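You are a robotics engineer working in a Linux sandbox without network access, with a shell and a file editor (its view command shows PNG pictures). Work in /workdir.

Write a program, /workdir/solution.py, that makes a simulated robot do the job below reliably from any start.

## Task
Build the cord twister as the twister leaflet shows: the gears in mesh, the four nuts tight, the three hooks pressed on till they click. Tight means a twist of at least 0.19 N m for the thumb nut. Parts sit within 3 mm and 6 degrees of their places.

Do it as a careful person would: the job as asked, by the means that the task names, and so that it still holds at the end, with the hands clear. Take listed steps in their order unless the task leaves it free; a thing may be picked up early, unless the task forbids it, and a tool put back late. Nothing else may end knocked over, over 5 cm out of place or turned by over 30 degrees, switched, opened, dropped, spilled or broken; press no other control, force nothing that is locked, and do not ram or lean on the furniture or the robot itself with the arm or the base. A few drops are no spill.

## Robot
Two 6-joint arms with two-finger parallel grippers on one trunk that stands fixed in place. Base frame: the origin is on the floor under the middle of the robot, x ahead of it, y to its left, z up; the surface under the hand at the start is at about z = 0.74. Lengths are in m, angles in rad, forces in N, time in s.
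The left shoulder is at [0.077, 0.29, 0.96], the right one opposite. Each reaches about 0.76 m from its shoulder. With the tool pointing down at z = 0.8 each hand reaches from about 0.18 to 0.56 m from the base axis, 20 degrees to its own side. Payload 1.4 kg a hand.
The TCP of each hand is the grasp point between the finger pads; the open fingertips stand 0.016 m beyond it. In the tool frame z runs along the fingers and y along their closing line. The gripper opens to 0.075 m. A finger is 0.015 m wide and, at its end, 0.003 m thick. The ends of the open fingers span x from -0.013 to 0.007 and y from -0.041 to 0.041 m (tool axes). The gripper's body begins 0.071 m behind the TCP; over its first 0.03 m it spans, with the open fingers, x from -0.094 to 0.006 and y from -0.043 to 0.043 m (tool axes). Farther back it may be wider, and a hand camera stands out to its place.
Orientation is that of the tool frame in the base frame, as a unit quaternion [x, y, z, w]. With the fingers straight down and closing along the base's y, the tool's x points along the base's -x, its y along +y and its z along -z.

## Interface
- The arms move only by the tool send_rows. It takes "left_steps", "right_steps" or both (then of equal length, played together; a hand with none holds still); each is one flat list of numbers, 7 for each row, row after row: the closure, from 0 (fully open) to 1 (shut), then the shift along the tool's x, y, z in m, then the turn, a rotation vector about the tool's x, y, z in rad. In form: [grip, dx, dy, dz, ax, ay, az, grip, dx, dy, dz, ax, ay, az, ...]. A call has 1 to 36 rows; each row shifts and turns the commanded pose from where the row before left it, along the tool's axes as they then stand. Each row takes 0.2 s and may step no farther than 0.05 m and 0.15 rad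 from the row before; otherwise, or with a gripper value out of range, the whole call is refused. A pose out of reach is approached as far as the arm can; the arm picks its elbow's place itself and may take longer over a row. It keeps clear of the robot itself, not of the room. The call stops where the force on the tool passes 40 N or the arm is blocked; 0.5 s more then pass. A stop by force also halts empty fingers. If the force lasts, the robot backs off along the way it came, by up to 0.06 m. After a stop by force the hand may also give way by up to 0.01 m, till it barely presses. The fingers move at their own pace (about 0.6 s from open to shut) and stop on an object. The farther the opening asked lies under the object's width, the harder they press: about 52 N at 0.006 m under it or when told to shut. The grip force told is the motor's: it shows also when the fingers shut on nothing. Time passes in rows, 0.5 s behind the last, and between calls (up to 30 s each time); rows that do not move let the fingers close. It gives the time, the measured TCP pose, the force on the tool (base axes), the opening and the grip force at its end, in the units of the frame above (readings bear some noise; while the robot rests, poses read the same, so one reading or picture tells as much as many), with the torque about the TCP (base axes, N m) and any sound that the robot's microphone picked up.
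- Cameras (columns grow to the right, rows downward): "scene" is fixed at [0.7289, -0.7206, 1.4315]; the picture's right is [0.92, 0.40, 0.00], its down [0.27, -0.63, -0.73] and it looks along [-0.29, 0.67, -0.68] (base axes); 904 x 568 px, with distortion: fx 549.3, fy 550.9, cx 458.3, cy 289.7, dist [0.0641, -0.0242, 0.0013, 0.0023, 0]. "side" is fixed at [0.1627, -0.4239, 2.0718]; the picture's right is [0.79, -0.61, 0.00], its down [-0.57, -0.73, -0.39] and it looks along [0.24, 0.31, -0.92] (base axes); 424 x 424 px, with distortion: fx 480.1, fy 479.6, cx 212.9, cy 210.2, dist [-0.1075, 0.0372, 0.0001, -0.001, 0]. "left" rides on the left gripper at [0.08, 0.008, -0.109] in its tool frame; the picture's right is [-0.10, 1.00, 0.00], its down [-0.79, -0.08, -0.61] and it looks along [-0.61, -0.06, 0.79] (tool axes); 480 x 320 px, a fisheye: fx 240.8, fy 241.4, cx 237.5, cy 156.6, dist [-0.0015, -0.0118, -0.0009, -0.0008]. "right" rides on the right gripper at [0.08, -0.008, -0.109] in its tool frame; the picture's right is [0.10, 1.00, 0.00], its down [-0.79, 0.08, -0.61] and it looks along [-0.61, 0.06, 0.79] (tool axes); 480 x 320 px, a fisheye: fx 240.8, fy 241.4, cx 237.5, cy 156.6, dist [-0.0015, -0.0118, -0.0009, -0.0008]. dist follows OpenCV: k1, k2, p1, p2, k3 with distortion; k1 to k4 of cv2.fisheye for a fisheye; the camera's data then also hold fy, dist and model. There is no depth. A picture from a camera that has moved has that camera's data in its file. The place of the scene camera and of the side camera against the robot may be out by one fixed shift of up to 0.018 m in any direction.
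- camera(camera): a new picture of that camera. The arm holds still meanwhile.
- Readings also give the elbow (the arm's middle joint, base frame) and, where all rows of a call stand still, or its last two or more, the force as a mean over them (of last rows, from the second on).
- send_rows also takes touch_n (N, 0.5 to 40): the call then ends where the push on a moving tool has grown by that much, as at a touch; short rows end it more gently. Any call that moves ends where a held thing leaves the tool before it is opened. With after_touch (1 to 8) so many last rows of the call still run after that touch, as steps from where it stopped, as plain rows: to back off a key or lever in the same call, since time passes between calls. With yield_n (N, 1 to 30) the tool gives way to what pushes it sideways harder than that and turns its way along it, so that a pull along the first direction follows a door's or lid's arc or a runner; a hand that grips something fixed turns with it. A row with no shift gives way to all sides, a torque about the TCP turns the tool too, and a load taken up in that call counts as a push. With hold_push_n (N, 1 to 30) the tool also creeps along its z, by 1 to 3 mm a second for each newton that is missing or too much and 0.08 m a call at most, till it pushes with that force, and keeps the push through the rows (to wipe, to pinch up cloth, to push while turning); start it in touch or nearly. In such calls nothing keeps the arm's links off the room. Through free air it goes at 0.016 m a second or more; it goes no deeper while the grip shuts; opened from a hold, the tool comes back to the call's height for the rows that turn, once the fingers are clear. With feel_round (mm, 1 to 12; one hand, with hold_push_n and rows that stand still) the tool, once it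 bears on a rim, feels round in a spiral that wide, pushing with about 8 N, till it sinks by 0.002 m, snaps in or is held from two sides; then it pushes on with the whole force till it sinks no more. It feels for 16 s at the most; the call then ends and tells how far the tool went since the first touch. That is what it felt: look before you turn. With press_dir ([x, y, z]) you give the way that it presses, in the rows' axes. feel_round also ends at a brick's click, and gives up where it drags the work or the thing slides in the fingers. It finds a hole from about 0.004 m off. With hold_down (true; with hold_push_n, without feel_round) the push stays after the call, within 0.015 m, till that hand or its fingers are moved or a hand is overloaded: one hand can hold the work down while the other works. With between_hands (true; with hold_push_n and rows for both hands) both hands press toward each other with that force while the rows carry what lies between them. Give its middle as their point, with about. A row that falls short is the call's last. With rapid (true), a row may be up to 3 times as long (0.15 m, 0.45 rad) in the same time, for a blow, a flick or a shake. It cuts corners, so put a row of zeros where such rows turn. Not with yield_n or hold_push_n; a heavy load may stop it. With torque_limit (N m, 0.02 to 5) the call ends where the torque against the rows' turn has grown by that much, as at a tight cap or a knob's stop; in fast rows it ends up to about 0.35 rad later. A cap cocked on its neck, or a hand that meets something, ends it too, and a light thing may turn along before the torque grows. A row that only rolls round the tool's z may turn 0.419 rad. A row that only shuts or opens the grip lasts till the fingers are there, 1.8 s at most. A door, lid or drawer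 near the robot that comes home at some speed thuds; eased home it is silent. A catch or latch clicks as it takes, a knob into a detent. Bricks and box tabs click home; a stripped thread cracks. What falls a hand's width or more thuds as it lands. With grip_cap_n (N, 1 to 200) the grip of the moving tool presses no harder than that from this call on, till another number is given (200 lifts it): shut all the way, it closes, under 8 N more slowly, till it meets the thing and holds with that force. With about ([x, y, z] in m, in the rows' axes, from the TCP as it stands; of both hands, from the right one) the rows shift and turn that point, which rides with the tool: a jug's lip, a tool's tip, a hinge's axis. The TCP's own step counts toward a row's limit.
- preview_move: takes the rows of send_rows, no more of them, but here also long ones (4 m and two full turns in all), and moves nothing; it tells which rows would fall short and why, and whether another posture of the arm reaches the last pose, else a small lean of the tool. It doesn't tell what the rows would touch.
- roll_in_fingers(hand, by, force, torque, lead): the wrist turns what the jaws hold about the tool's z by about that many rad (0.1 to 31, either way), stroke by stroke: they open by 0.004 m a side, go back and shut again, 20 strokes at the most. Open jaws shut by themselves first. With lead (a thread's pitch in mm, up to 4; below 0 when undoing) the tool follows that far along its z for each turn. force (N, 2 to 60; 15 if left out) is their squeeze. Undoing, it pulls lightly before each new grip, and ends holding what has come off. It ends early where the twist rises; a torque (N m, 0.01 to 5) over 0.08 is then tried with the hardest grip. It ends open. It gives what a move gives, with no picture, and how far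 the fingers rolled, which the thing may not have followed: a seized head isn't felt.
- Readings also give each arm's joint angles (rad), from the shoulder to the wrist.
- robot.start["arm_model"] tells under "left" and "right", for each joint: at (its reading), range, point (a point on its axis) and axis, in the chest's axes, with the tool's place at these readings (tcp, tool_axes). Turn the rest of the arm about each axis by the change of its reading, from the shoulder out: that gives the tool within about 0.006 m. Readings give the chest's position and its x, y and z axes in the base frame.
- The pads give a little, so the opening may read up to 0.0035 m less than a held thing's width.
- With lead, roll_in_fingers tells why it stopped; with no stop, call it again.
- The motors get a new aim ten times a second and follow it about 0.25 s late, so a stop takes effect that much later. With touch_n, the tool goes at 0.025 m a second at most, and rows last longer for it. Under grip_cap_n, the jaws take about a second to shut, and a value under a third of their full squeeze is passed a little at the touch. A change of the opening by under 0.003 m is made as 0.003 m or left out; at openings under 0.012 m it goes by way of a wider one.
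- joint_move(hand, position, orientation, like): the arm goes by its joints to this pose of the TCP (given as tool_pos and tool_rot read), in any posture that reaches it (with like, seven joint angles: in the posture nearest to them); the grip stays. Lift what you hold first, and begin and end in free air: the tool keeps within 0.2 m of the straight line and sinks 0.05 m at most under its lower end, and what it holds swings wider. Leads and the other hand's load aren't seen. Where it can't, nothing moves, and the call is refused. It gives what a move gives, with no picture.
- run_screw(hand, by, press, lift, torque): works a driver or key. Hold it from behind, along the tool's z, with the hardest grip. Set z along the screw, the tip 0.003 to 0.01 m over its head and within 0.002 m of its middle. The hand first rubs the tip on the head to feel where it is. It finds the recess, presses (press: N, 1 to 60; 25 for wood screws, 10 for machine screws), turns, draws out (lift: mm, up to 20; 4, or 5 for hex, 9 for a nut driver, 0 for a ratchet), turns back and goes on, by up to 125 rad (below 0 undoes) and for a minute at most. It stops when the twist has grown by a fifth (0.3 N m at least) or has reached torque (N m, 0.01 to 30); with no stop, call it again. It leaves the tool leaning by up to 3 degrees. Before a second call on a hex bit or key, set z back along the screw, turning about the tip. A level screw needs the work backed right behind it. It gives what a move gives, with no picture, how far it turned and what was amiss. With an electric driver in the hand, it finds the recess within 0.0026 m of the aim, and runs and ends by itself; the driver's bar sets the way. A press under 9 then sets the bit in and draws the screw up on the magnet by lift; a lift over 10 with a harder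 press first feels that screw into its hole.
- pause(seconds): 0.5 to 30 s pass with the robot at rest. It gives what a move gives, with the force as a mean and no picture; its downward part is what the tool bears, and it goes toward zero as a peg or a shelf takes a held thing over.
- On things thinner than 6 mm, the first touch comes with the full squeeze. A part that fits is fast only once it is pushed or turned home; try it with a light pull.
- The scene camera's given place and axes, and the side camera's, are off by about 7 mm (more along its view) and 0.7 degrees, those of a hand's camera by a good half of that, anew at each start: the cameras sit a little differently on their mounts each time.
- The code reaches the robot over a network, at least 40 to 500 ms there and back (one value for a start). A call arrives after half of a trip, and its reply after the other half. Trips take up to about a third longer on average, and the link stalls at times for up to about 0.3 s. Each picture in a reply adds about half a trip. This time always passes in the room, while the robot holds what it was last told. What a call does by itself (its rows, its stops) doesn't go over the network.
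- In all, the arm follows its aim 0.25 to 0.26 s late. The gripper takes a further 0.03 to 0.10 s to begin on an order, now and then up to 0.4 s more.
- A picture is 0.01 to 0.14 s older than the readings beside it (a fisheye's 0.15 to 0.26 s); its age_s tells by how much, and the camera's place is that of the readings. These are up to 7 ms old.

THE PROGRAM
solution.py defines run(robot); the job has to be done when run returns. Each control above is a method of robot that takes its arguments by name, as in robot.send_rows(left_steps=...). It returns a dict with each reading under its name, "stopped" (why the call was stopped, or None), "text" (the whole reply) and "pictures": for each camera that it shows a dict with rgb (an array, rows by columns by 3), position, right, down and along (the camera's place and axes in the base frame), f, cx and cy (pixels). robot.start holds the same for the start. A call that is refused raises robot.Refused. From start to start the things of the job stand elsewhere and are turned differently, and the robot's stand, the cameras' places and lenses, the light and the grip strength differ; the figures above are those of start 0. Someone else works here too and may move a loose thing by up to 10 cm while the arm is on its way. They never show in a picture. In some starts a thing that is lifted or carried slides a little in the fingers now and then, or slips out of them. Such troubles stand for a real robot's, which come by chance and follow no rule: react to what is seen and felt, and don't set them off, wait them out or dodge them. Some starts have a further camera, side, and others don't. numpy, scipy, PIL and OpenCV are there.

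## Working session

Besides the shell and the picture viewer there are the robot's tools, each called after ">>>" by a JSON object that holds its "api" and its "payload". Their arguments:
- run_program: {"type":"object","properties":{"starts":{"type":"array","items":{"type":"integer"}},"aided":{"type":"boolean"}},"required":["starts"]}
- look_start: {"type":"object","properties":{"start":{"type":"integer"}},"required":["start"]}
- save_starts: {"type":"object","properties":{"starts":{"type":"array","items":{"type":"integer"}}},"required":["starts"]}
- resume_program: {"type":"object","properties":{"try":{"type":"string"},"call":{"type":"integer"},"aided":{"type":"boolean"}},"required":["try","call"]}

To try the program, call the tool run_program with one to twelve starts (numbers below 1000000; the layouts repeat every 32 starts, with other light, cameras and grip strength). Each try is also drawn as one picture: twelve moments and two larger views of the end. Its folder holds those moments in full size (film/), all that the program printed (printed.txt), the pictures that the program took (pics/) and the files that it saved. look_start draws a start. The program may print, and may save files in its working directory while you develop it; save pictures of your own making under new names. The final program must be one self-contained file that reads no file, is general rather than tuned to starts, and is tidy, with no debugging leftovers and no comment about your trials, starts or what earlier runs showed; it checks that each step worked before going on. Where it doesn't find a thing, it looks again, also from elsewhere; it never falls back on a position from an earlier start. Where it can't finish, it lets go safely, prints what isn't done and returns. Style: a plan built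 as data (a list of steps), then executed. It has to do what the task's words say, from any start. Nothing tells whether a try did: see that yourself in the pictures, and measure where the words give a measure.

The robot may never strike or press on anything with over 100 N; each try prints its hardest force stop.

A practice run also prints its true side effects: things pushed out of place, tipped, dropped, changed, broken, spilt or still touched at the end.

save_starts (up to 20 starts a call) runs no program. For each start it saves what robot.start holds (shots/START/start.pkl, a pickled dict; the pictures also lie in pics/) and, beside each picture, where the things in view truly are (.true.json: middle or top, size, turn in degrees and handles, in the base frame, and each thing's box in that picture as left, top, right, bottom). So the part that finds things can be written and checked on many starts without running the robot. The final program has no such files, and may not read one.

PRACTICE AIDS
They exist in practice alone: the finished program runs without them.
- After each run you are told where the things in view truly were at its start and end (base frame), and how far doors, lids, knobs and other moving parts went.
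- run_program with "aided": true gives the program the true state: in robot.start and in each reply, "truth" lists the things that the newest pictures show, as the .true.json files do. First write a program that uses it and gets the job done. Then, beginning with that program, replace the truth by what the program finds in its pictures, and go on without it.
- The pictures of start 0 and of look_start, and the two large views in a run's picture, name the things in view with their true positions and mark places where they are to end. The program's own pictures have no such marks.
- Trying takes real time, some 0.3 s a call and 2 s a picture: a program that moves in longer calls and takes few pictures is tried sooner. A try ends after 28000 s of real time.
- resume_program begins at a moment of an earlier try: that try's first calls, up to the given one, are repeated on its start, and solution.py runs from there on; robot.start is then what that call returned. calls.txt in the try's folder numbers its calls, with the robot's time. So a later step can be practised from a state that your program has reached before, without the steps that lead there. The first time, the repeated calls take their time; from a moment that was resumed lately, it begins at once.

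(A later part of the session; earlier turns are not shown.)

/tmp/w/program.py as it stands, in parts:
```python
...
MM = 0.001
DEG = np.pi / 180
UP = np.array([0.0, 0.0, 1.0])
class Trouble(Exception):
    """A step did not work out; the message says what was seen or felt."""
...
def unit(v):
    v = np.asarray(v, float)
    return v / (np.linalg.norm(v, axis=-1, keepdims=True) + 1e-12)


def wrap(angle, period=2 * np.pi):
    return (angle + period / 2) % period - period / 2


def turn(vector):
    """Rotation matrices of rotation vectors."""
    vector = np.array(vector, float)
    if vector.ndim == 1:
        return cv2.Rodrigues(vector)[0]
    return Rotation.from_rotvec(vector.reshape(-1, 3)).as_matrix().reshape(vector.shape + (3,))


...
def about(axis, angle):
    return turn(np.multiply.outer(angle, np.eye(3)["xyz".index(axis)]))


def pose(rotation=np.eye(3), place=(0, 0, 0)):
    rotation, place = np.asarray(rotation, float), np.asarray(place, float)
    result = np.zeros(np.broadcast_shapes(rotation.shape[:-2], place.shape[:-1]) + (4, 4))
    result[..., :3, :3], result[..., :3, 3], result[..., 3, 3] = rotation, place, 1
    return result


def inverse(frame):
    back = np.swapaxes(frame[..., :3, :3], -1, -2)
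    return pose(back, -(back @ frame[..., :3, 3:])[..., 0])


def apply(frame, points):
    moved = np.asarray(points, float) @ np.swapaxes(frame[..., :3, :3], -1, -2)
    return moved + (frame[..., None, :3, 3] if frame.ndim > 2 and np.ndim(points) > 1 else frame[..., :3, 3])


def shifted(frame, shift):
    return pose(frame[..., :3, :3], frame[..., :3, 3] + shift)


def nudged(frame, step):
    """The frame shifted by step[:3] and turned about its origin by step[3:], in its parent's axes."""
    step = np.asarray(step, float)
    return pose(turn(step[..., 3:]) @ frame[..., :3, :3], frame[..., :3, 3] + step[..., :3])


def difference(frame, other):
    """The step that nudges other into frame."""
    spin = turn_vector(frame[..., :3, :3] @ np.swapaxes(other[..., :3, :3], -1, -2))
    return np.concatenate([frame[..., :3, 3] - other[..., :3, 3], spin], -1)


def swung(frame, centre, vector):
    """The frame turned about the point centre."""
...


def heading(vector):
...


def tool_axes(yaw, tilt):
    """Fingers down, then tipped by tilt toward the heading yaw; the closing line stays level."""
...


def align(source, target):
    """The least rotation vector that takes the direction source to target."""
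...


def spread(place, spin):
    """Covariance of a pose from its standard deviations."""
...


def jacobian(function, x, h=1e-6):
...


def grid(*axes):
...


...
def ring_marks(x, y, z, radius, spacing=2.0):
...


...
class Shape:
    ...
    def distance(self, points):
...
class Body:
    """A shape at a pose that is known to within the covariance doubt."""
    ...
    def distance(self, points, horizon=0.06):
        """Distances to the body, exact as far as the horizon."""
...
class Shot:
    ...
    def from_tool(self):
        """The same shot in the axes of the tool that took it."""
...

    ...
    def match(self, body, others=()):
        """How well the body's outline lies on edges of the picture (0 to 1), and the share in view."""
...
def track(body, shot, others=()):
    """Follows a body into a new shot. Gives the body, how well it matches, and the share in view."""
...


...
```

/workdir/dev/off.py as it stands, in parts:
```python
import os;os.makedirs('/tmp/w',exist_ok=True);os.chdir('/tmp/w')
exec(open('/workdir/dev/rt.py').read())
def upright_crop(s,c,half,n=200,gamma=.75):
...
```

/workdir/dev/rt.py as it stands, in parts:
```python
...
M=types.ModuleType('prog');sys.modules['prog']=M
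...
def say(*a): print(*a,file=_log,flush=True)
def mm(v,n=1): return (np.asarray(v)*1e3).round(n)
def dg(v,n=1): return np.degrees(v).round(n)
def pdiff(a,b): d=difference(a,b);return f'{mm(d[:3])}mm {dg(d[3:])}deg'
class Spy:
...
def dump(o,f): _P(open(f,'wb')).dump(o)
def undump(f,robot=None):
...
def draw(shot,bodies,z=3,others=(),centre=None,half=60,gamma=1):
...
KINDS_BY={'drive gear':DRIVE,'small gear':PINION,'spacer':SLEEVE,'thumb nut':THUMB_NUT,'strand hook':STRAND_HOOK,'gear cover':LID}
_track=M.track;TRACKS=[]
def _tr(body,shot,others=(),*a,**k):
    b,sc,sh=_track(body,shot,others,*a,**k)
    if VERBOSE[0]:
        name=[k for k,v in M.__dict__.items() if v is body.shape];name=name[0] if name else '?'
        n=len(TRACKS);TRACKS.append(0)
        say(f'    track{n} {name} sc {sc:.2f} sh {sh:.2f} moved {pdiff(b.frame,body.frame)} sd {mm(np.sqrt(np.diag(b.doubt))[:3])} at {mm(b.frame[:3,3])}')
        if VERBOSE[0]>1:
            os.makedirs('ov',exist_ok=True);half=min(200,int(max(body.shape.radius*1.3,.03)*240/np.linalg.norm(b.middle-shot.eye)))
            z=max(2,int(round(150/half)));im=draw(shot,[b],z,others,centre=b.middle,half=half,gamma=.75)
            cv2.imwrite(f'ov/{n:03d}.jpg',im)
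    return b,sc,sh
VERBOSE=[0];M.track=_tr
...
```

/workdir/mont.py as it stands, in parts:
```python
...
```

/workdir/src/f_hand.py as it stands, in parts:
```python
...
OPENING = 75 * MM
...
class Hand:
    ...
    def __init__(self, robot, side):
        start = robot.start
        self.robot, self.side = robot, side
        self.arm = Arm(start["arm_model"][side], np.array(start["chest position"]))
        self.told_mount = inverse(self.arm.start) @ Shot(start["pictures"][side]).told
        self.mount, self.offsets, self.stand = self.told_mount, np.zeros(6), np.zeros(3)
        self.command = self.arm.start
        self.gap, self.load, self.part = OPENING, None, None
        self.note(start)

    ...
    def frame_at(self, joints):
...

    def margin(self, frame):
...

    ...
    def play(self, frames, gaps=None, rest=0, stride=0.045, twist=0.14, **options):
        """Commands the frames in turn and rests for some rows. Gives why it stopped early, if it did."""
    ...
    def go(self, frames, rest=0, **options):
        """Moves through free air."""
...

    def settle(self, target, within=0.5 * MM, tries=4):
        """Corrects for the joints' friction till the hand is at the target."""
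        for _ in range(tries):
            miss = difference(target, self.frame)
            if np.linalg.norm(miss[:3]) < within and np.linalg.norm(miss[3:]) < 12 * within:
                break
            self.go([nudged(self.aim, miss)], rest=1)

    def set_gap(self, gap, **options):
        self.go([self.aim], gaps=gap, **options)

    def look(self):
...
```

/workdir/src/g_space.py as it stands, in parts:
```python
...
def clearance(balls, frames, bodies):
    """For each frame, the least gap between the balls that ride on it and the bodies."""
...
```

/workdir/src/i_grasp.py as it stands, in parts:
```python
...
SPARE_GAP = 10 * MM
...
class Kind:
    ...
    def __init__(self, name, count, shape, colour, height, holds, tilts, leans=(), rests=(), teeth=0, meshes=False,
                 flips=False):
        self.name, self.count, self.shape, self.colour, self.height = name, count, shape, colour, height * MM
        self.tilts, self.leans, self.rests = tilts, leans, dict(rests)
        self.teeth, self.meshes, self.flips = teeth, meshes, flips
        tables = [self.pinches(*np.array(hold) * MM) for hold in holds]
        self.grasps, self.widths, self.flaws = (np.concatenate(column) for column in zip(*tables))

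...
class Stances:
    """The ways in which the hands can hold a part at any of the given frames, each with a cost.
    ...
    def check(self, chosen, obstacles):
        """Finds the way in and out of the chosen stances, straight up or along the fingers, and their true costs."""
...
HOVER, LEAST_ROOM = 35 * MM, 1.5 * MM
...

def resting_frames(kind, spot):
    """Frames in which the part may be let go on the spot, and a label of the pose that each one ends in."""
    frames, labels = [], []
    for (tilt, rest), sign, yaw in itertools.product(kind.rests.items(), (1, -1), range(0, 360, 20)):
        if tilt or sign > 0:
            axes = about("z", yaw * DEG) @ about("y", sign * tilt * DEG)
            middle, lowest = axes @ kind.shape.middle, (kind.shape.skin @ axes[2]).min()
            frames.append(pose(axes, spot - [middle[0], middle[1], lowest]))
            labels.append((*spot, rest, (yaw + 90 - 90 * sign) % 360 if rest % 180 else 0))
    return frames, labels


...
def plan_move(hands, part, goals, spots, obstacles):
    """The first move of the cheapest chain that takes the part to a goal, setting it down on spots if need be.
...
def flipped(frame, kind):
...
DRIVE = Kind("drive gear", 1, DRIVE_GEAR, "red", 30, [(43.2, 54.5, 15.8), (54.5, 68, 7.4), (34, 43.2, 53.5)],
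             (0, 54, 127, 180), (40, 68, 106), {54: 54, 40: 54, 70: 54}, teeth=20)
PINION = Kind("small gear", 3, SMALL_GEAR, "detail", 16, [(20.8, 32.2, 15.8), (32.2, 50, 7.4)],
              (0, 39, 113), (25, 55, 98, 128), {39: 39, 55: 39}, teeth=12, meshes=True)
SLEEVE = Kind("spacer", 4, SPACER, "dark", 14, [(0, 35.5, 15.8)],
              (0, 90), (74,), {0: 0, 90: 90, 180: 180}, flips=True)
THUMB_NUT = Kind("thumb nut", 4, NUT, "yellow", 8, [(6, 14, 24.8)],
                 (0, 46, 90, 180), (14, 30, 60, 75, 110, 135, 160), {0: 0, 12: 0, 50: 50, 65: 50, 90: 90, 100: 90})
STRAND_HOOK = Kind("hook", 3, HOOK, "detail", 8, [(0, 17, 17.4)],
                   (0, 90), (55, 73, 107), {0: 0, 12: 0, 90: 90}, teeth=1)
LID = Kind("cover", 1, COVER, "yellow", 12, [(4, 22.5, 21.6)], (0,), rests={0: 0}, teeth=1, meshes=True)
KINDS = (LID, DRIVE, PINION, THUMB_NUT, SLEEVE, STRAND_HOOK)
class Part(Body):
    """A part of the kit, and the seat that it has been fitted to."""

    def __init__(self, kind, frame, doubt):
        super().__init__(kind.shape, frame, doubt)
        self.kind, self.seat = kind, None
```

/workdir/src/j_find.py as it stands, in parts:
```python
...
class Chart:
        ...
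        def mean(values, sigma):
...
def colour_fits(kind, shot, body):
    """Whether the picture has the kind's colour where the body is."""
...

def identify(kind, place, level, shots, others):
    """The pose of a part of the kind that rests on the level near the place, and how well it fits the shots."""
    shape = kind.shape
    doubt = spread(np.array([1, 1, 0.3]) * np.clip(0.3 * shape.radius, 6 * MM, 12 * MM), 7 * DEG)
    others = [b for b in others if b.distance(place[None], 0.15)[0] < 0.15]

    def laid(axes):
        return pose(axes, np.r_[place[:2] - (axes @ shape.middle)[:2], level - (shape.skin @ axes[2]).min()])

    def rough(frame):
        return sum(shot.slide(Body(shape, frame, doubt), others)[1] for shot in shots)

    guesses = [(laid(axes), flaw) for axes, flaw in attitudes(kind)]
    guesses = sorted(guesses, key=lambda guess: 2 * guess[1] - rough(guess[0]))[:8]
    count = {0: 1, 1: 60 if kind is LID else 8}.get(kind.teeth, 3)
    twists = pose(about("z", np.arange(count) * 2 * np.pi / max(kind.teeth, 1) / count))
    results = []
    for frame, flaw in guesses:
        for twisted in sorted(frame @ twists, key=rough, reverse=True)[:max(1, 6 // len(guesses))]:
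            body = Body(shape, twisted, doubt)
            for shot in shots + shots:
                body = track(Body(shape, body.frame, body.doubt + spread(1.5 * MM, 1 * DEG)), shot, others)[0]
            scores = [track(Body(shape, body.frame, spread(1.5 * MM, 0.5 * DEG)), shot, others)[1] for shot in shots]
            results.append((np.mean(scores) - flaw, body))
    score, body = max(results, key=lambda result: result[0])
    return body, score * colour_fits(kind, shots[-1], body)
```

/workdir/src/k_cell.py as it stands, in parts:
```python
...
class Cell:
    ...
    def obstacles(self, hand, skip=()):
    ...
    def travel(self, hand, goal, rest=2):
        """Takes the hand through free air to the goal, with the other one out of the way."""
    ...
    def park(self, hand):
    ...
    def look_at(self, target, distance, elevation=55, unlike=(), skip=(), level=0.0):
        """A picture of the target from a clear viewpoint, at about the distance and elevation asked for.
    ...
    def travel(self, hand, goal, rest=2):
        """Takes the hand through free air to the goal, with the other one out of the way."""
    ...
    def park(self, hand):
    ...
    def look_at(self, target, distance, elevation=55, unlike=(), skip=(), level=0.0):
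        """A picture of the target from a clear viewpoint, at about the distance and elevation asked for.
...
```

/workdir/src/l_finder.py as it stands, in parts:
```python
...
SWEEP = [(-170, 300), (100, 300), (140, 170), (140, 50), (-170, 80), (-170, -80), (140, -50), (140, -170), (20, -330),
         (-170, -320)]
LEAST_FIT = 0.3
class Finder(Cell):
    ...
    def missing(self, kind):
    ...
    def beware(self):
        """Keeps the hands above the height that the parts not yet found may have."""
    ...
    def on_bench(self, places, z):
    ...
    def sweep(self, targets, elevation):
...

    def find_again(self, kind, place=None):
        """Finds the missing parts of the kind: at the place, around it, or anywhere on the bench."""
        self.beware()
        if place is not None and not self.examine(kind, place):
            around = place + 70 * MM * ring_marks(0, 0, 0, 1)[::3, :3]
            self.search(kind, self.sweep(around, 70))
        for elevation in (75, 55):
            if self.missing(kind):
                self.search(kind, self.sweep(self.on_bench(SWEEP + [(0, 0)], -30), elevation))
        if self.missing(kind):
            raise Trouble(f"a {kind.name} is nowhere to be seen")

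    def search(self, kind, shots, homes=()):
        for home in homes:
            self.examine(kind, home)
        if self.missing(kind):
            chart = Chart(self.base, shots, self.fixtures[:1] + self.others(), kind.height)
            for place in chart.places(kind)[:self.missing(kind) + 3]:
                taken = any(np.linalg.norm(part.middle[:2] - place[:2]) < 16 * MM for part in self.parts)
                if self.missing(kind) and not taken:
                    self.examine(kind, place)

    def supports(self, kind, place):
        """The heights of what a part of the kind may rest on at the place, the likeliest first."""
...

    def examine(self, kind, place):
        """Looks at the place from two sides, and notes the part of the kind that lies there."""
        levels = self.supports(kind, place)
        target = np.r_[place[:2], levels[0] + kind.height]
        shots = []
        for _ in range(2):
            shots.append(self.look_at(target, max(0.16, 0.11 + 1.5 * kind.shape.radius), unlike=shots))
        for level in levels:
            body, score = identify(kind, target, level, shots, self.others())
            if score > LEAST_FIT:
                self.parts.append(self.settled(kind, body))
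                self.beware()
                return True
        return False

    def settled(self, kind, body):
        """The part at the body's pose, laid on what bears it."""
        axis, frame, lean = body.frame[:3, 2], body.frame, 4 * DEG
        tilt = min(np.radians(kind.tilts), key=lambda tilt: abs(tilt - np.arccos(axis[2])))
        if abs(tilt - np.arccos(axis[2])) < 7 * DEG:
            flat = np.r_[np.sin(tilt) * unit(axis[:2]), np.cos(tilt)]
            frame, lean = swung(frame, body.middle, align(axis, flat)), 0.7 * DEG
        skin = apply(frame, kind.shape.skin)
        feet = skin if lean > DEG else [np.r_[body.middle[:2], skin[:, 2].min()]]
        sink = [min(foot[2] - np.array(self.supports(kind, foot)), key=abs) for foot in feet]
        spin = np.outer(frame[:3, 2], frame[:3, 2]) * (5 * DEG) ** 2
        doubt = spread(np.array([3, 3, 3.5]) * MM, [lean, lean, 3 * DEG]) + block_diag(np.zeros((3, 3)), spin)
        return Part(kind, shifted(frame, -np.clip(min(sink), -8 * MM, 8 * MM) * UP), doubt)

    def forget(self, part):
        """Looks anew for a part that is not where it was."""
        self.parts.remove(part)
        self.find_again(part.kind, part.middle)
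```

```bash
cd /workdir; python - <<'EOF'
p='src/i_grasp.py';s=open(p).read()
s=s.replace("        self.teeth, self.meshes, self.flips = teeth, meshes, flips\n","        self.teeth, self.meshes, self.flips = teeth, meshes, flips\n        self.core = np.mean(holds[0][:2]) * MM * UP\n")
s=s.replace('''    """A part of the kit, and the seat that it has been fitted to."""''','''    """A part of the kit. seat is where it has been fitted, and unsure tells that it may have moved."""''').replace("self.kind, self.seat = kind, None","self.kind, self.seat, self.unsure = kind, None, False")
open(p,'w').write(s)
p='src/l_finder.py';s=open(p).read()
s=s.replace("[np.r_[body.middle[:2], skin[:, 2].min()]]","[np.r_[apply(frame, kind.core)[:2], skin[:, 2].min()]]")
open(p,'w').write(s)
p='src/f_hand.py';s=open(p).read()
s=s.replace("self.gap, self.load, self.part = OPENING, None, None","self.gap, self.load, self.part, self.exit = OPENING, None, None, None")
s=s.replace("""            self.go([nudged(self.aim, miss)], rest=1)
""","""            self.go([nudged(self.aim, 0.75 * miss)], rest=2)
""")
s=s.replace('''    def set_gap(self''','''    def lower(self, bottom, step=3 * MM):
        """Lowers the hand till it is held up, or down to the height bottom. Gives how far its aim went beyond."""
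        free = None
        while self.frame[2, 3] > bottom:
            before = self.frame[2, 3]
            self.go([shifted(self.aim, -step * UP)], rest=2, stride=4 * MM)
            lag = self.frame[2, 3] - self.aim[2, 3]
            if free is None:
                free = lag
            elif lag - free > 4 * MM or (lag - free > 1.5 * MM and before - self.frame[2, 3] < 0.3 * step):
                return lag - free
        return 0

    def withdraw(self):
        """Goes straight back to where the hand last was in free air."""
        if self.exit is not None:
            self.go([self.exit], rest=3, stride=8 * MM, twist=0.05)
            self.exit = None

    def set_gap(self''')
open(p,'w').write(s)
EOF
cat > src/m_handle.py <<'EOF'


# ---------------------------------------------------------------- picking up and setting down

def carried(tool, old, new, teeth=0):
    """The tool pose that stands to a round part at the frame new as it stood to it at the frame old."""
    rotation = turn(align(old[:3, 2], new[:3, 2]))
    if teeth:
        spin = heading(new[:3, :3].T @ rotation @ old[:3, 0])
        rotation = turn(-wrap(spin, 2 * np.pi / teeth) * new[:3, 2]) @ rotation
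    return pose(rotation, new[:3, 3] - rotation @ old[:3, 3]) @ tool


class Handler(Finder):
    """Picks parts up and sets them down, watching them with the hand cameras."""

    def pick(self, part, move):
        hand, kind = move.hand, part.kind

        def grasp(body):
            return carried(move.pick, part.frame, body.frame, kind.teeth * kind.meshes)

        hand.gap = move.width + SPARE_GAP
        self.travel(hand, shifted(move.pick, HOVER * move.pick_way), rest=3)
        seen, score, _ = track(part, hand.look(), self.others(part))
        if score > LEAST_FIT and np.linalg.norm((seen.middle - part.middle)[:2]) > 8 * MM:
            self.parts[self.parts.index(part)] = self.settled(kind, seen)
            raise Trouble(f"the {kind.name} lies elsewhere than it seemed to")
        part.unsure = True
        if score < LEAST_FIT:
            raise Trouble(f"the {kind.name} is not where it was")
        hand.exit = shifted(grasp(seen), HOVER * move.pick_way)
        hand.go([shifted(grasp(seen), s * MM * move.pick_way) for s in (33, 26, 18, 11, 5, 0)], rest=3)
        closer, score, share = track(Body(part.shape, seen.frame, seen.doubt + spread(0.6 * MM, 0.2 * DEG)),
                                     hand.look(), self.others(part))
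        if score < 0.6 * LEAST_FIT and share > 0.4:
            raise Trouble(f"the {kind.name} is not between the fingers")
        seen = closer if score > LEAST_FIT else seen
        hand.settle(grasp(seen), 1.2 * MM, 2)
        before = inverse(hand.frame) @ seen.frame
        hand.set_gap(0, rest=2)
        if abs(hand.width + 1.5 * MM - move.width) > 3 * MM:
            found = hand.width
            hand.set_gap(max(move.width, found) + SPARE_GAP)
            raise Trouble(f"the fingers closed to {found / MM:.0f} mm on the {kind.name}")
        self.take(hand, part, before)
        load = hand.balls(hand.width, hand.load)[len(hand.balls(hand.width)):]
        lifts = shifted(hand.aim, np.outer([35, 50, 65], UP) * MM)
        hand.exit = lifts[np.argmax(clearance(load, lifts, self.others()) > 3 * MM)]
        hand.withdraw()
        self.inspect(hand, hand.look())

    def take(self, hand, part, frame):
        """Notes the part as held. The pads centre it and bring its axis into their plane."""
        axis = frame[:3, 2] * [1, 0, 1]
        nearest = frame[:3, 3] - frame[:3, 2] * (frame[:3, 3] @ frame[:3, 2])
        frame = shifted(swung(frame, nearest, align(frame[:3, 2], axis)), [0, -nearest[1], 0])
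        spin = np.outer(unit(axis), unit(axis)) * ((3 if part.kind.teeth else 20) * DEG) ** 2
        doubt = spread(np.array([0.8, 0.3, 0.8]) * MM, np.array([0.5, 1.5, 0.5]) * DEG)
        hand.load = Body(part.shape, frame, doubt + block_diag(np.zeros((3, 3)), spin))
        hand.part, hand.grip = part, hand.width
        self.parts.remove(part)

    def inspect(self, hand, shot):
        """Brings the pose of the held part up to date; it may have slid or turned between the pads."""
        if hand.width < hand.grip - 4 * MM:
            raise Trouble(f"the {hand.part.kind.name} has slipped from the fingers")
        load, view = hand.load, shot.from_tool()
        others = [Body(b.shape, inverse(shot.tool) @ b.frame) for b in self.others()]
        steady = spread(np.array([0.3, 0.05, 0.3]) * MM, 0.3 * DEG)
        best, score, _ = track(Body(load.shape, load.frame, load.doubt + steady), view, others)
        loose = spread(np.array([3, 0.1, 3]) * MM, np.array([1, 5, 1]) * DEG)
        for angle in np.radians([0, -10, 10, -22, 22]):
            slid = Body(load.shape, swung(load.frame, 5 * MM * UP, [0, angle, 0]), load.doubt + loose)
            body, slid_score, _ = track(slid, view, others)
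            if slid_score > score + 0.06:
                best, score = body, slid_score
        if score > 0.8 * LEAST_FIT:
            hand.load = best

    def let_go(self, hand, way):
        """Opens the fingers and leaves the part along the way."""
        part = hand.part
        part.frame, part.unsure = hand.frame @ hand.load.frame, True
        hand.load = hand.part = None
        self.parts.append(part)
        hand.exit = shifted(hand.aim, HOVER * way)
        hand.set_gap(hand.grip + 1.5 * MM + SPARE_GAP, rest=1)
        hand.withdraw()

    def set_down(self, hand, tool, way):
        """Lowers the part to where the tool pose has it, till the bench bears it."""
        self.travel(hand, shifted(tool, 14 * MM * UP))
        hand.exit = hand.aim
        hand.go([shifted(hand.aim, hand.lower(tool[2, 3] - 14 * MM, 2.5 * MM) * UP)], rest=2)
        self.let_go(hand, way)

    def free_spots(self, *skip):
        """Roomy places on the mat: the handiest one for each hand, and for both."""
        x, y = grid(np.arange(-175, 100, 12), np.arange(-290, 291, 12))
        points = self.on_bench(np.c_[x, y], -30)
        room = np.min([body.distance(points + 12 * MM * UP, 0.12) for body in self.others(*skip)], 0)
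        strain = np.array([abs(np.linalg.norm((points - hand.arm.root)[:, :2], axis=1) - 0.4) for hand in self.hands])
        costs = [reach / 0.1 + 4 * (1 - room / 0.12) ** 2 + 9 * (room < 35 * MM) for reach in (*strain, strain.max(0))]
        spots = []
        for cost in costs:
            if all(np.linalg.norm(points[cost.argmin()] - spot) > 30 * MM for spot in spots):
                spots.append(points[cost.argmin()])
        return spots

    def put_away(self, hand):
        """Sets the held part down on a free spot, in whatever way the hand can."""
        kind, spots = hand.part.kind, self.free_spots()
        gentle = [frame for spot in spots for frame in resting_frames(kind, spot)[0]]
        turns = about("z", np.radians(np.arange(0, 360, 20))) @ tool_axes(0, np.radians([[0], [25], [50]]))
        anyhow = [laid_on(kind.shape, axes, spot) for spot in spots for axes in turns.reshape(-1, 3, 3) @ hand.load.frame[:3, :3]]
        for frames in (gentle, anyhow):
            stances = Stances([hand], kind, np.array(frames), inverse(hand.load.frame)[None], np.array([hand.grip]))
            stances.check(np.arange(len(stances.cost)), self.obstacles)
            if np.isfinite(stances.cost).any():
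                best = stances.cost.argmin()
                return self.set_down(hand, stances.tools[best], stances.ways[best])
        raise Trouble(f"there is no place to set the {kind.name} down")

    def free_hands(self):
        """Brings both hands into free air with nothing in them."""
        for hand in self.hands:
            if hand.part and hand.width < hand.grip - 4 * MM:
                self.let_go(hand, UP)
            hand.withdraw()
            if hand.part:
                self.inspect(hand, hand.look())
                self.put_away(hand)

    def regain(self):
        """Frees the hands and finds every part that is missing or may have moved."""
        self.free_hands()
        for part in [part for part in self.parts if part.unsure]:
            self.forget(part)
        for kind in KINDS:
            self.find_again(kind)
EOF
cat > src/n_build.py <<'EOF'


# ---------------------------------------------------------------- assembly

class Seat:
    """Where a part belongs: its origin in the base's axes (mm), and how far above that it meets its mate."""

    def __init__(self, kind, x, y, z, depth):
        self.kind, self.place, self.depth = kind, np.array([x, y, z]) * MM, depth * MM


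THREAD, PITCH = 6.2 * MM, 1 * MM
TIGHT = 0.3
# The springs of the joints, in N m per rad.
SPRINGS = np.array([200, 550, 200, 12, 12, 12.0])


class Builder(Handler):
    """Fits the parts to their seats."""

    def fitted(self, kind):
        return [part for part in self.parts if part.kind is kind and part.seat]

    def sight_base(self, shot):
        """The base's frame as this shot shows it."""
        hand = shot.hand
        held = [Body(hand.load.shape, shot.tool @ hand.load.frame)] if hand.load else []
        guess = Body(BASE, self.base.frame, spread(2 * MM, 0.4 * DEG))
        body, score, _ = track(guess, shot, self.others(self.base) + held)
        return body.frame if score > LEAST_FIT else self.base.frame

    def seat_frame(self, seat, base):
        """The frame of a seated part; a small gear is turned so that its teeth fall between the drive gear's."""
        spin = 0.0
        if seat.kind is PINION:
            side, drive = heading(seat.place), heading((inverse(self.base.frame) @ self.fitted(DRIVE)[0].frame)[:3, 0])
            spin = side + np.pi + (side - drive) * DRIVE.teeth / PINION.teeth + np.pi / PINION.teeth
        return base @ pose(about("z", spin), seat.place)

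    def gauge(self, part, seat, shot):
        """How far the shot shows the part above its seat, and None if not on the seat's axis. Notes its pose."""
        base = self.sight_base(shot)
        spin = about("z", heading((inverse(self.base.frame) @ part.frame)[:3, 0]))
        doubt = spread(np.array([0.4, 0.4, 2.5]) * MM, np.array([0.7, 0.7, 4]) * DEG)
        tries = [track(Body(part.shape, base @ pose(spin, seat.place + height * UP), doubt), shot, self.others(part))
                 for height in np.array([0, 5, 10]) * MM]
        body, score, _ = max(tries, key=lambda found: found[1])
        if score < LEAST_FIT:
            return None
        part.frame = self.base.frame @ inverse(base) @ body.frame
        return (inverse(base) @ body.frame)[2, 3] - seat.place[2]

    def check_seat(self, hand, part, seat, low, high):
        """Makes sure that the part stands on the seat's axis, between low and high above the seat."""
        shots = [hand.look()]
        for _ in range(3):
            height = self.gauge(part, seat, shots[-1])
            if height is not None and low < height < high:
                part.seat, part.unsure = seat, False
                return height
            shots.append(self.look_at(part.middle, 0.11 + 1.5 * max(part.shape.radius, 0.04), unlike=shots, skip=[part]))
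        part.seat, part.unsure = None, True
        raise Trouble(f"the {part.kind.name} is not in its place")

    def choose(self, seat):
        """The part that is easiest to bring to the seat, and its next move."""
        kind = seat.kind
        goal = shifted(self.seat_frame(seat, self.base.frame), THREAD * UP * (kind is THUMB_NUT))
        goals = [(goal, 0)] + [(shifted(goal, 12 * MM * UP), 0.4)] * (kind is SLEEVE)
        loose = sorted((part for part in self.parts if part.kind is kind and not part.seat),
                       key=lambda part: np.linalg.norm(part.middle - goal[:3, 3]))
        options = []
        for regrasp, good_enough in ((False, 3), (True, 7)):
            for part in loose:
                move = plan_move(self.hands, part, goals, self.free_spots(part) if regrasp else [],
                                 lambda hand: self.obstacles(hand, [part]))
                options += [(move.cost, part, move)] if move else []
                if move and move.cost < good_enough:
                    break
            if any(cost < good_enough + 2 for cost, _, _ in options):
                break
        if not options:
            raise Trouble(f"no hand can bring a {kind.name} to its place")
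        return min(options, key=lambda option: option[0])[1:]

    def fit(self, seat):
        """Brings a part to the seat, by way of free spots if it has to be taken anew."""
        for _ in range(4):
            part, move = self.choose(seat)
            self.pick(part, move)
            if move.final:
                return self.insert(move, seat)
            hand = move.hand
            self.set_down(hand, carried(move.put, move.put @ hand.load.frame, move.goal), move.put_way)
            self.forget(part)
        raise Trouble(f"the {seat.kind.name} does not come to lie so that it can be fitted")

    def line_up(self, hand, seat, tool, height):
        """Holds the part at the height above the seat, on its axis. Gives the tool pose that would seat it."""
        kind = seat.kind
        for _ in range(4):
            shot = hand.look()
            self.inspect(hand, shot)
            if kind is PINION:
                self.gauge(self.fitted(DRIVE)[0], self.fitted(DRIVE)[0].seat, shot)
            goal = self.seat_frame(seat, self.sight_base(shot))
            tool = carried(tool, tool @ hand.load.frame, goal, kind.teeth * kind.meshes)
            self.check_room(hand, shifted(tool, min(seat.depth, 12 * MM) * UP))
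            miss = difference(shifted(tool, height * UP), hand.frame)
            hand.settle(shifted(tool, height * UP), 0.5 * MM)
            if np.linalg.norm(miss[:3]) < 4 * MM and np.linalg.norm(miss[3:]) < 2 * DEG:
                break
        return tool

    def check_room(self, hand, tool):
        if hand.margin(tool) < 0 or clearance(hand.balls(hand.width), tool[None], self.obstacles(hand))[0] < -2 * MM:
            raise Trouble(f"the {hand.part.kind.name} sits askew in the fingers")

    def insert(self, move, seat):
        hand, part, kind = move.hand, move.hand.part, seat.kind
        if move.goal[2, 2] < 0:
            hand.load.frame = flipped(hand.load.frame, kind)
        goal = self.seat_frame(seat, self.base.frame)
        tool = carried(move.put, move.put @ hand.load.frame, goal, kind.teeth * kind.meshes)
        self.check_room(hand, shifted(tool, min(seat.depth, 12 * MM) * UP))
        self.travel(hand, shifted(tool, (seat.depth + 14 * MM) * UP), rest=3)
        rest = max(move.goal[2, 3] - goal[2, 3], 0) if move.goal[2, 2] > 0 else 12 * MM
        for _ in range(3):
            tool = self.line_up(hand, seat, tool, seat.depth + 7 * MM)
            hand.exit = shifted(hand.aim, 4 * MM * UP)
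            if self.press_on(hand, seat, tool) if kind is STRAND_HOOK else self.slide_on(hand, seat, tool, rest):
                break
            hand.withdraw()
        else:
            raise Trouble(f"the {kind.name} does not go into its place")
        self.let_go(hand, move.put_way)
        self.check_seat(hand, part, seat, -2.5 * MM, 2.5 * MM + THREAD * (kind is THUMB_NUT))

    def slide_on(self, hand, seat, tool, rest):
        """Lowers the part along its mate till it is at the height rest over the seat. Tells whether it got there."""
        floor = tool[2, 3] + rest
        for reach in (0, 1.2, 2.2, 3.2):
            if reach:
                self.jiggle(hand, reach * MM, 5 * DEG * reach * (seat.kind is PINION))
            beyond = (hand.lower(max(tool[2, 3] + seat.depth - 6 * MM, floor))
                      or hand.lower(floor + 11 * MM, 8 * MM) or hand.lower(floor - 3 * MM))
            if hand.frame[2, 3] < floor + 3.5 * MM:
                hand.go([shifted(hand.aim, beyond * UP)], rest=1)
                return True
        return False

    def jiggle(self, hand, reach, twist):
        """Moves the held part round in a small circle and turns it to and fro, without easing off."""
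        aim, centre = hand.aim, (hand.frame @ hand.load.frame)[:3, 3]
        hand.go([shifted(swung(aim, centre, twist * np.sin(angle) * UP), reach * np.r_[np.cos(angle), np.sin(angle), 0])
                 for angle in np.linspace(0, 2 * np.pi, 13)] + [aim], rest=2)

    def press_on(self, hand, seat, tool):
        """Presses the hook on with a growing force that is kept upright, till it clicks. Tells whether it did."""
        hand.lower(tool[2, 3] + 2 * MM)
        start = hand.frame
        origin = (start @ hand.load.frame)[:3, 3]
        clicked = False
        for push in (4, 6, 8, 10, 12, 14, 16, 18, 20, 22, 24, 26, 28, 30):
            mouth = (hand.frame @ hand.load.frame)[:3, 3]
            lack = push * UP + 1000 * (mouth - origin) * [1, 1, 0] - hand.force
            joints = hand.joints(hand.frame)
            _, slope = jacobian(lambda s: (hand.frame_at(joints + s) @ hand.load.frame)[:3, 3], np.zeros(6))
            aim = hand.frame_at(hand.joints(hand.aim) - slope.T @ (lack * [0.6, 0.6, 0.8]) / SPRINGS)
            stopped = hand.play([swung(aim, mouth, 0.7 * difference(start, hand.frame)[3:])], rest=2, stride=0.01, twist=0.04)
            clicked = any(sound in hand.reply["text"] for sound in ("snap", "click"))
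            if clicked or stopped:
                break
        hand.go([hand.frame], rest=2, stride=0.01, twist=0.04)
        return clicked

    def plan_strokes(self, nut):
        """The hand, its grasp of the nut and the headings between which it can turn that the farthest."""
        yaws = np.radians(np.arange(180, -181, -5))
        frames = pose(about("z", yaws), nut.frame[:3, 3])
        low = shifted(frames, (self.seat_frame(nut.seat, self.base.frame)[2, 3] - nut.frame[2, 3]) * UP)
        options = []
        for hand in self.hands:
            for grasp, flaw in zip(THUMB_NUT.grasps, THUMB_NUT.flaws):
                if grasp[2, 2] < -0.3 and grasp[2, 0] < 0.3:
                    free = np.minimum(hand.margin(low @ grasp), hand.margin(shifted(frames @ grasp, 20 * MM * UP))) > 0.05
                    options.append((stroke_cost(yaws[longest_run(free)], grasp, flaw), hand, grasp, flaw, free))
        best = (np.inf,)
        for cost, hand, grasp, flaw, free in sorted(options, key=lambda option: option[0]):
            if cost >= best[0]:
                break
            balls, bodies = hand.balls(THUMB_NUT.widths[0] + SPARE_GAP), self.obstacles(hand, [nut])
            free[free] = clearance(balls, low[free] @ grasp, bodies) > 2 * MM
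            span = yaws[longest_run(free)]
            span = span[max(0, (len(span) - 25) // 2):][:25]
            best = min(best, (stroke_cost(span, grasp, flaw), hand, grasp, span), key=lambda option: option[0])
        if np.isinf(best[0]):
            raise Trouble("no hand can turn the nut")
        return best[1], best[2], best[3][0], best[3][-1]

    def tighten(self, seat):
        """Runs the nut down stroke by stroke, and then turns it slowly till it is tight."""
        nut = next(part for part in self.parts if part.seat is seat)
        hand, grasp, first, last = self.plan_strokes(nut)
        width = THUMB_NUT.widths[0]
        wide, light, firm = width + 9 * MM, width - 3 * MM, width - 4.6 * MM
        hand.gap = wide
        self.travel(hand, pose(about("z", (first + last) / 2), nut.frame[:3, 3] + 20 * MM * UP) @ grasp, rest=3)
        hand.exit, shot = hand.aim, hand.look()
        height = self.gauge(nut, seat, shot)
        if height is None:
            height = self.check_seat(hand, nut, seat, -2.5 * MM, THREAD + 2.5 * MM)
        place, height = apply(self.sight_base(shot), seat.place), np.clip(height, 0, THREAD)

        def tools(start, end):
            yaws = np.linspace(start, end, 2 + int(abs(end - start) / 0.135))[1:]
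            return list(pose(about("z", yaws), place + height * UP) @ grasp)

        def twist():
            return hand.torque[2] + np.cross(hand.frame[:3, 3] - place, hand.force)[2]

        def take_anew(yaw):
            hand.set_gap(wide)
            hand.go(tools(yaw, first), rest=1)

        hand.go(tools((first + last) / 2, (first + last) / 2), stride=6 * MM)
        take_anew((first + last) / 2)
        for _ in range(int(10 * 2 * np.pi / (first - last))):
            hand.set_gap(light)
            stopped = hand.play(tools(first, last), rest=1, torque_limit=0.2)
            yaw = first + wrap(heading((hand.frame @ inverse(grasp))[:3, 0]) - first)
            height = max(height - PITCH * (first - yaw) / (2 * np.pi), 0)
            take_anew(yaw)
            if stopped:
                hand.set_gap(firm, rest=1)
                twists = []
                for yaw in np.arange(first - 4 * DEG, max(last, first - 34 * DEG), -4 * DEG):
                    hand.go(tools(yaw, yaw), rest=2)
                    twists.append(twist())
                    if len(twists) > 2 and min(twists[-3:]) > TIGHT:
                        hand.set_gap(wide, rest=1)
                        hand.exit = shifted(hand.aim, 30 * MM * UP)
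                        hand.withdraw()
                        return self.check_seat(hand, nut, seat, -2.5 * MM, 2.5 * MM)
                take_anew(yaw)
        hand.exit = shifted(hand.aim, 30 * MM * UP)
        raise Trouble("the nut does not come tight")


def longest_run(flags):
    """The slice of the longest run of true flags."""
    edges = np.flatnonzero(np.diff(np.r_[0, flags, 0])).reshape(-1, 2)
    return slice(*max(edges, key=lambda run: run[1] - run[0], default=(0, 0)))


def stroke_cost(yaws, grasp, flaw):
    if len(yaws) < 5:
        return np.inf
    return 2.1 / min(yaws[0] - yaws[-1], 2.1) + 2 * (1 + grasp[2, 2]) + 2 * flaw
EOF
cat > src/z_plan.py <<'EOF'


# ---------------------------------------------------------------- the plan

def make_plan():
    """The steps in the leaflet's order, each as its name, the Builder's method and that method's arguments."""
    plan = [("find the base", Builder.find_station), ("find the parts", Builder.take_stock),
            ("set the drive gear in", Builder.fit, Seat(DRIVE, 0, 0, -21.8, 34))]
    plan += [(f"mesh small gear {n}", Builder.fit, Seat(PINION, x, y, 0.5, 11.7)) for n, (x, y) in enumerate(BUSHES[1:], 1)]
    plan += [(f"slide spacer {n} on", Builder.fit, Seat(SLEEVE, x, y, 0, STUD_TOP)) for n, (x, y) in enumerate(STUDS, 1)]
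    plan += [("put the cover on", Builder.fit, Seat(LID, 0, 0, 35.5, 18.8))]
    for n, (x, y) in enumerate(STUDS, 1):
        seat = Seat(THUMB_NUT, x, y, 39.7, 14.6)
        plan += [(f"set nut {n} on", Builder.fit, seat), (f"tighten nut {n}", Builder.tighten, seat)]
    plan += [(f"press hook {n} on", Builder.fit, Seat(STRAND_HOOK, x, y, 43.5, 9.5)) for n, (x, y) in enumerate(BUSHES[1:], 1)]
    return plan


def carry_out(builder, name, action, *arguments):
    """Does one step; after any trouble it frees the hands, looks anew and tries again. Tells whether it is done."""
    for attempt in range(6):
        try:
            if attempt and builder.base:
                builder.regain()
            action(builder, *arguments)
            return True
        except (Trouble, builder.robot.Refused) as trouble:
            print(f"{name}: {trouble}")
    return False


def clear_hands(builder):
    builder.free_hands()
    for hand in builder.hands:
        builder.park(hand)


def run(robot):
    builder, plan = Builder(robot), make_plan()
    while plan and carry_out(builder, *plan[0]):
        plan.pop(0)
    carry_out(builder, "clear the hands", clear_hands)
    print("Not done: " + ", ".join(step[0] for step in plan) if plan else "The cord twister is built.")
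EOF
python - <<'EOF'
p='/workdir/src/i_grasp.py';s=open(p).read()
s=s.replace('''def resting_frames(''','''def laid_on(shape, axes, spot):
    """The frame with these axes in which the shape stands on the spot."""
    middle, lowest = axes @ shape.middle, (shape.skin @ axes[2]).min()
    return pose(axes, spot - [middle[0], middle[1], lowest])


def resting_frames(''').replace('''            axes = about("z", yaw * DEG) @ about("y", sign * tilt * DEG)
            middle, lowest = axes @ kind.shape.middle, (kind.shape.skin @ axes[2]).min()
            frames.append(pose(axes, spot - [middle[0], middle[1], lowest]))
''','''            frames.append(laid_on(kind.shape, about("z", yaw * DEG) @ about("y", sign * tilt * DEG), spot))
''')
open(p,'w').write(s)
p='/workdir/src/j_find.py';s=open(p).read()
s=s.replace('''    def laid(axes):
        return pose(axes, np.r_[place[:2] - (axes @ shape.middle)[:2], level - (shape.skin @ axes[2]).min()])

''','').replace("[(laid(axes), flaw) for","[(laid_on(shape, axes, np.r_[place[:2], level]), flaw) for")
open(p,'w').write(s)
EOF
```

```text
(no output)
```

```bash
cd /workdir; python - <<'EOF'
p='src/n_build.py';s=open(p).read()
a=s.index("    def check_seat(");b=s.index("    def choose(")
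s=s[:a]+'''    def is_seated(self, part, seat, shots, high):
        """Whether the part stands on the seat's axis, less than high above it. Looks again before it says no."""
        for count in range(1, 4):
            if len(shots) < count:
                shots.append(self.look_at(part.middle, 0.11 + 1.5 * max(part.shape.radius, 0.04), unlike=shots, skip=[part]))
            height = self.gauge(part, seat, shots[-1])
            if height is not None and -2.5 * MM < height < high + 2.2 * MM:
                part.seat, part.unsure = seat, False
                return True
        return False

'''+s[b:]
s=s.replace('''        """Brings a part to the seat, by way of free spots if it has to be taken anew."""
''','''        """Brings a part to the seat, by way of free spots if it has to be taken anew."""
        middle = apply(self.seat_frame(seat, self.base.frame), seat.kind.shape.middle)
        for part in self.parts:
            if part.kind is seat.kind and np.linalg.norm(part.middle - middle) < 12 * MM:
                if part.seat or self.is_seated(part, seat, [], seat.thread):
                    return
''')
s=s.replace('''        self.check_seat(hand, part, seat, -2.5 * MM, 2.5 * MM + THREAD * (kind is THUMB_NUT))
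''','''        if not self.is_seated(part, seat, [hand.look()], seat.thread):
            raise Trouble(f"the {kind.name} is not in its place")
''')
s=s.replace('''        if height is None:
            height = self.check_seat(hand, nut, seat, -2.5 * MM, THREAD + 2.5 * MM)
''','''        if height is None:
            nut.seat, nut.unsure = None, True
            raise Trouble("the nut is not on its stud")
''')
s=s.replace('''                        return self.check_seat(hand, nut, seat, -2.5 * MM, 2.5 * MM)
''','''                        if self.is_seated(nut, seat, [hand.look()], 0):
                            return
                        raise Trouble("the nut binds before it is down")
''')
s=s.replace('''        nut = next(part for part in self.parts if part.seat is seat)
''','''        self.fit(seat)
        nut = next(part for part in self.parts if part.seat is seat)
''')
s=s.replace("np.clip(height, 0, THREAD)","np.clip(height, 0, seat.thread)").replace("THREAD * UP * (kind is THUMB_NUT))","seat.thread * UP)")
s=s.replace('''    """Where a part belongs: its origin in the base's axes (mm), and how far above that it meets its mate."""

    def __init__(self, kind, x, y, z, depth):
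        self.kind, self.place, self.depth = kind, np.array([x, y, z]) * MM, depth * MM


THREAD, PITCH = 6.2 * MM, 1 * MM''','''    """Where a part belongs, in mm: its origin in the base's axes, how far above that it meets its mate, and how much
    of that way is screwed."""

    def __init__(self, kind, x, y, z, depth, thread=0):
        self.kind, self.place, self.depth, self.thread = kind, np.array([x, y, z]) * MM, depth * MM, thread * MM


PITCH = 1 * MM''')
open(p,'w').write(s)
p='src/z_plan.py';s=open(p).read()
s=s.replace("Seat(THUMB_NUT, x, y, 39.7, 14.6)","Seat(THUMB_NUT, x, y, 39.7, 14.6, thread=6.2)")
open(p,'w').write(s)
p='src/l_finder.py';s=open(p).read()
a=s.index("    def find_again(");b=s.index("    def search(")
s=s[:a]+'''    def find_again(self, kind, place=None):
        """Finds the missing parts of the kind, around the place or else anywhere on the bench."""
        self.beware()
        if place is not None:
            self.search(kind, self.sweep(place + 70 * MM * ring_marks(0, 0, 0, 1)[::3, :3], 70))
        for elevation in (75, 55):
            if self.missing(kind):
                self.search(kind, self.sweep(self.on_bench(SWEEP + [(0, 0)], -30), elevation))
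        if self.missing(kind):
            raise Trouble(f"a {kind.name} is nowhere to be seen")

'''+s[b:]
a=s.index("    def examine(");b=s.index("    def settled(")
s=s[:a]+'''    def examine(self, kind, place, last=None):
        """Looks at the place from two sides, and notes the part of the kind there. last is a frame it may have."""
        levels = self.supports(kind, place)
        target = np.r_[place[:2], levels[0] + kind.height]
        shots = []
        for _ in range(2):
            shots.append(self.look_at(target, max(0.16, 0.11 + 1.5 * kind.shape.radius), unlike=shots))
        found = [identify(kind, target, level, shots, self.others()) for level in levels]
        if last is not None:
            found.append(follow(kind, Body(kind.shape, last, spread(4 * MM, 5 * DEG)), shots, self.others()))
        body, score = max(found, key=lambda entry: entry[1])
        if score > LEAST_FIT:
            self.parts.append(self.settled(kind, body))
            self.beware()
        return score > LEAST_FIT

'''+s[b:]
s=s.replace('''        self.parts.remove(part)
        self.find_again(part.kind, part.middle)
''','''        self.parts.remove(part)
        self.beware()
        if not self.examine(part.kind, part.middle, part.frame):
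            self.find_again(part.kind, part.middle)
''').replace("def forget(self, part):","def look_anew(self, part):").replace("Looks anew for a part that is not where it was.","Finds a part that may have moved.")
s=s.replace("-np.clip(min(sink), -8 * MM, 8 * MM) * UP","-min(sink) * (abs(min(sink)) < 8 * MM) * UP")
open(p,'w').write(s)
for p in('src/m_handle.py','src/n_build.py'):
    s=open(p).read().replace("self.forget(","self.look_anew(");open(p,'w').write(s)
p='src/j_find.py';s=open(p).read()
a=s.index("            body = Body(shape, twisted, doubt)")
s=s[:a]+'''            body, score = follow(kind, Body(shape, twisted, doubt), shots, others)
            results.append((body, score - flaw))
    return max(results, key=lambda result: result[1])
'''
s=s.replace('''def identify(''','''def follow(kind, body, shots, others):
    """The body after matching it in the shots, which may disagree a little, and how well it fits them."""
    for shot in shots + shots:
        body = track(Body(body.shape, body.frame, body.doubt + spread(1.5 * MM, 1 * DEG)), shot, others)[0]
    scores = [track(Body(body.shape, body.frame, spread(1.5 * MM, 0.5 * DEG)), shot, others)[1] for shot in shots]
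    return body, np.mean(scores) * any(colour_fits(kind, shot, body) for shot in shots)


def identify(''')
open(p,'w').write(s)
EOF
cat > dev/h.py <<'EOF'
# full-plan harness with logs and checkpoints. set RESUME={start:(try,step)} / STOP before exec
exec(open('/workdir/dev/rt.py').read())
START=int(os.getcwd().split('start')[-1])
def _things(r):
    t=r.last_truth;return t['things'] if isinstance(t,dict) else (t or [])
def nearest_truth(r,kind,c):
    T=[t for t in _things(r) if KINDS_BY.get(t['name']) is kind]
    if not T: return 'no truth'
    t=min(T,key=lambda t:np.linalg.norm(np.array(t['centre'])-c));return f"TRUE {mm(np.array(t['centre'])-c,0)} tilt {t['tilt']} yaw {t['yaw']}"
def wrapfn(owner,name,after=None,before=None,quiet=False):
    f=getattr(owner,name)
    def g(*a,**k):
        if before: before(*a,**k)
        v=VERBOSE[0];t0=time.process_time()
        if quiet: VERBOSE[0]=0
        try: r=f(*a,**k)
        finally: VERBOSE[0]=v
        if after: after(r,time.process_time()-t0,*a,**k)
        return r
    g.__name__=f.__name__;g.__qualname__=f.__qualname__;g.__module__=f.__module__;setattr(owner,name,g)
def ov(shot,body,others,tag):
    n=len(TRACKS);TRACKS.append(0);os.makedirs('ov',exist_ok=True)
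    half=min(200,int(max(body.shape.radius*1.3,.03)*240/np.linalg.norm(body.middle-shot.eye)));z=max(2,int(round(150/half)))
    im=draw(shot,[body],z,others,centre=body.middle,half=half,gamma=.75);cv2.putText(im,f'{n} {tag}',(3,14),0,.5,(0,255,255));cv2.imwrite(f'ov/{n:03d}.jpg',im);return n
def tiltof(T): return round(float(np.degrees(np.arctan2(-T[2,0],-T[2,2]))))
def _id(r,t,kind,place,level,shots,others):
    n=[ov(s,_track(Body(kind.shape,r[0].frame,spread(.0015,.01)),s,others)[0],others,f'id {r[1]:.2f}') for s in shots]
    say(f'  IDENT ov{n} {kind.name} at {mm(r[0].middle,0)} asked {mm(place,0)} sc {r[1]:.2f} tilt {dg(np.arccos(r[0].frame[2,2]),0)} head {dg(heading(r[0].frame[:3,2]),0)} {t:.1f}s',nearest_truth(ROBOT[0],kind,r[0].middle))
wrapfn(M,'identify',_id,quiet=True);wrapfn(M,'follow',quiet=True)
def _pm(m,t,hands,part,goals,spots,obs):
    say(f'  PLAN {part.kind.name} at {mm(part.middle,0)} spots {len(spots)} {t:.1f}s ->',m and f'{m.hand.side} cost {m.cost:.1f} w {m.width*1e3:.0f} tilt {tiltof(m.pick)}>{tiltof(m.put)} final {m.final} to {mm(m.goal[:3,3],0)}')
wrapfn(M,'plan_move',_pm)
_ins={}
def _insb(c,hand,shot): _ins['f']=hand.load.frame
def _insa(r,t,c,hand,shot):
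    v=shot.from_tool();o=[Body(b.shape,inverse(shot.tool)@b.frame) for b in c.others()];sc,sh=v.match(hand.load,o)
    say(f'  INSPECT ov{ov(v,hand.load,o,"held")} sc {sc:.2f} sh {sh:.2f} moved {pdiff(hand.load.frame,_ins["f"])} at {mm(hand.load.frame[:3,3])}')
wrapfn(M.Handler,'inspect',_insa,_insb,quiet=True)
def _ga(r,t,c,part,seat,shot):
    B=c.sight_base.__wrapped__(c,shot) if 0 else _sb[0];b=Body(part.shape,B@inverse(c.base.frame)@part.frame)
    say(f'  GAUGE ov{ov(shot,b,c.others(part),"gauge")} {part.kind.name} h {r and round(r*1e3,1)} sc {shot.match(b,c.others(part))[0]:.2f}',nearest_truth(ROBOT[0],part.kind,part.middle))
wrapfn(M.Builder,'gauge',_ga,quiet=True)
_sb=[None]
def _sba(r,t,c,shot): _sb[0]=r
wrapfn(M.Builder,'sight_base',_sba)
wrapfn(M.Builder,'plan_strokes',lambda r,t,c,n:say(f'  STROKES {r[0].side} tilt {tiltof(r[1])} at {mm(r[1][:3,3])} {dg(r[2])}..{dg(r[3])} {t:.1f}s'))
wrapfn(M.Builder,'line_up',lambda r,t,c,h,s,tool,height:say('  LINED',pdiff(h.frame,r)))
wrapfn(M.Builder,'slide_on',lambda r,t,c,h,s,tool,rest:say('  SLID',r,pdiff(h.frame,tool),'rest',mm(rest)))
wrapfn(M.Builder,'press_on',lambda r,t,c,h,s,tool:say('  PRESSED',r,pdiff(h.frame,tool)))
wrapfn(M.Builder,'jiggle',before=lambda c,h,r,t:(say('  JIGGLE',mm(r)),NOTE.append('jig')))
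ROBOT=[None];NOTE=[]
def _print(*a): say('!!!',*a);print(f'#{ROBOT[0].n}',*a)
M.print=_print
def run(robot):
    t0=time.time();res=globals().get('RESUME',{}).get(START);VERBOSE[0]=2
    if res:
        d=f'/workdir/runs/{res[0]}_start{START}';n=int([l for l in open(d+'/log.txt') if l.startswith(f'== checkpoint {res[1]} ')][-1].split()[4])
        robot=Spy(robot,n);builder,k=undump(f'{d}/cp_{res[1]}.pkl',robot),res[1]
        plan=builder.plan
    else:
        robot=Spy(robot);builder=Builder(robot);plan=builder.plan=M.make_plan();k=0
    ROBOT[0]=robot
    try:
        while plan and k<globals().get('STOP',99):
            dump(builder,f'cp_{k}.pkl');say(f'== checkpoint {k} call {robot.n} {plan[0][0]} real {time.time()-t0:.0f} cpu {time.process_time():.0f}')
            if not M.carry_out(builder,*plan[0]): break
            plan.pop(0);k+=1
        dump(builder,f'cp_{k}e.pkl');say(f'== checkpoint {k}e call {robot.n}')
        M.carry_out(builder,'clear',M.clear_hands)
    except Exception:
        say(traceback.format_exc());print(traceback.format_exc().split('\n')[-4:])
    print('left',len(plan),plan and plan[0][0],NOTE,f'calls {robot.n} real {time.time()-t0:.0f} cpu {time.process_time():.0f}')
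EOF
cat > solution.py <<'EOF'
STOP=2
exec(open('/workdir/dev/h.py').read())
EOF
cd /tmp/w && python -c "
import os;os.makedirs('x_start1',exist_ok=True);os.chdir('x_start1')
exec(open('/workdir/solution.py').read());print(len(M.make_plan()))"; cd /workdir; python -m pyflakes /tmp/w/x_start1/program.py 2>&1 | head
```

```text
python3.13: No module named pyflakesTraceback (most recent call last):
  File "<string>", line 3, in <module>
    exec(open('/workdir/solution.py').read());print(len(M.make_plan()))
    ~~~~^^^^^^^^^^^^^^^^^^^^^^^^^^^^^^^^^^^^^
  File "<string>", line 2, in <module>
    import os;os.makedirs('x_start1',exist_ok=True);os.chdir('x_start1')
    ^^^^^^^^^^^^^^^^^^^^^^^^^^^^^^^^^^^^^^
  File "<string>", line 2, in <module>
    import os;os.makedirs('x_start1',exist_ok=True);os.chdir('x_start1')
    ^^^^^^^^^^^^^^^^^^^^^^^^^^^^^^^^^^^^^^^
  File "<string>", line 7, in <module>
  File "/tmp/w/x_start1/program.py", line 1403
    IDLE_HAND, self.rest_pose(other))
                                    ^
SyntaxError: unmatched ')'
```

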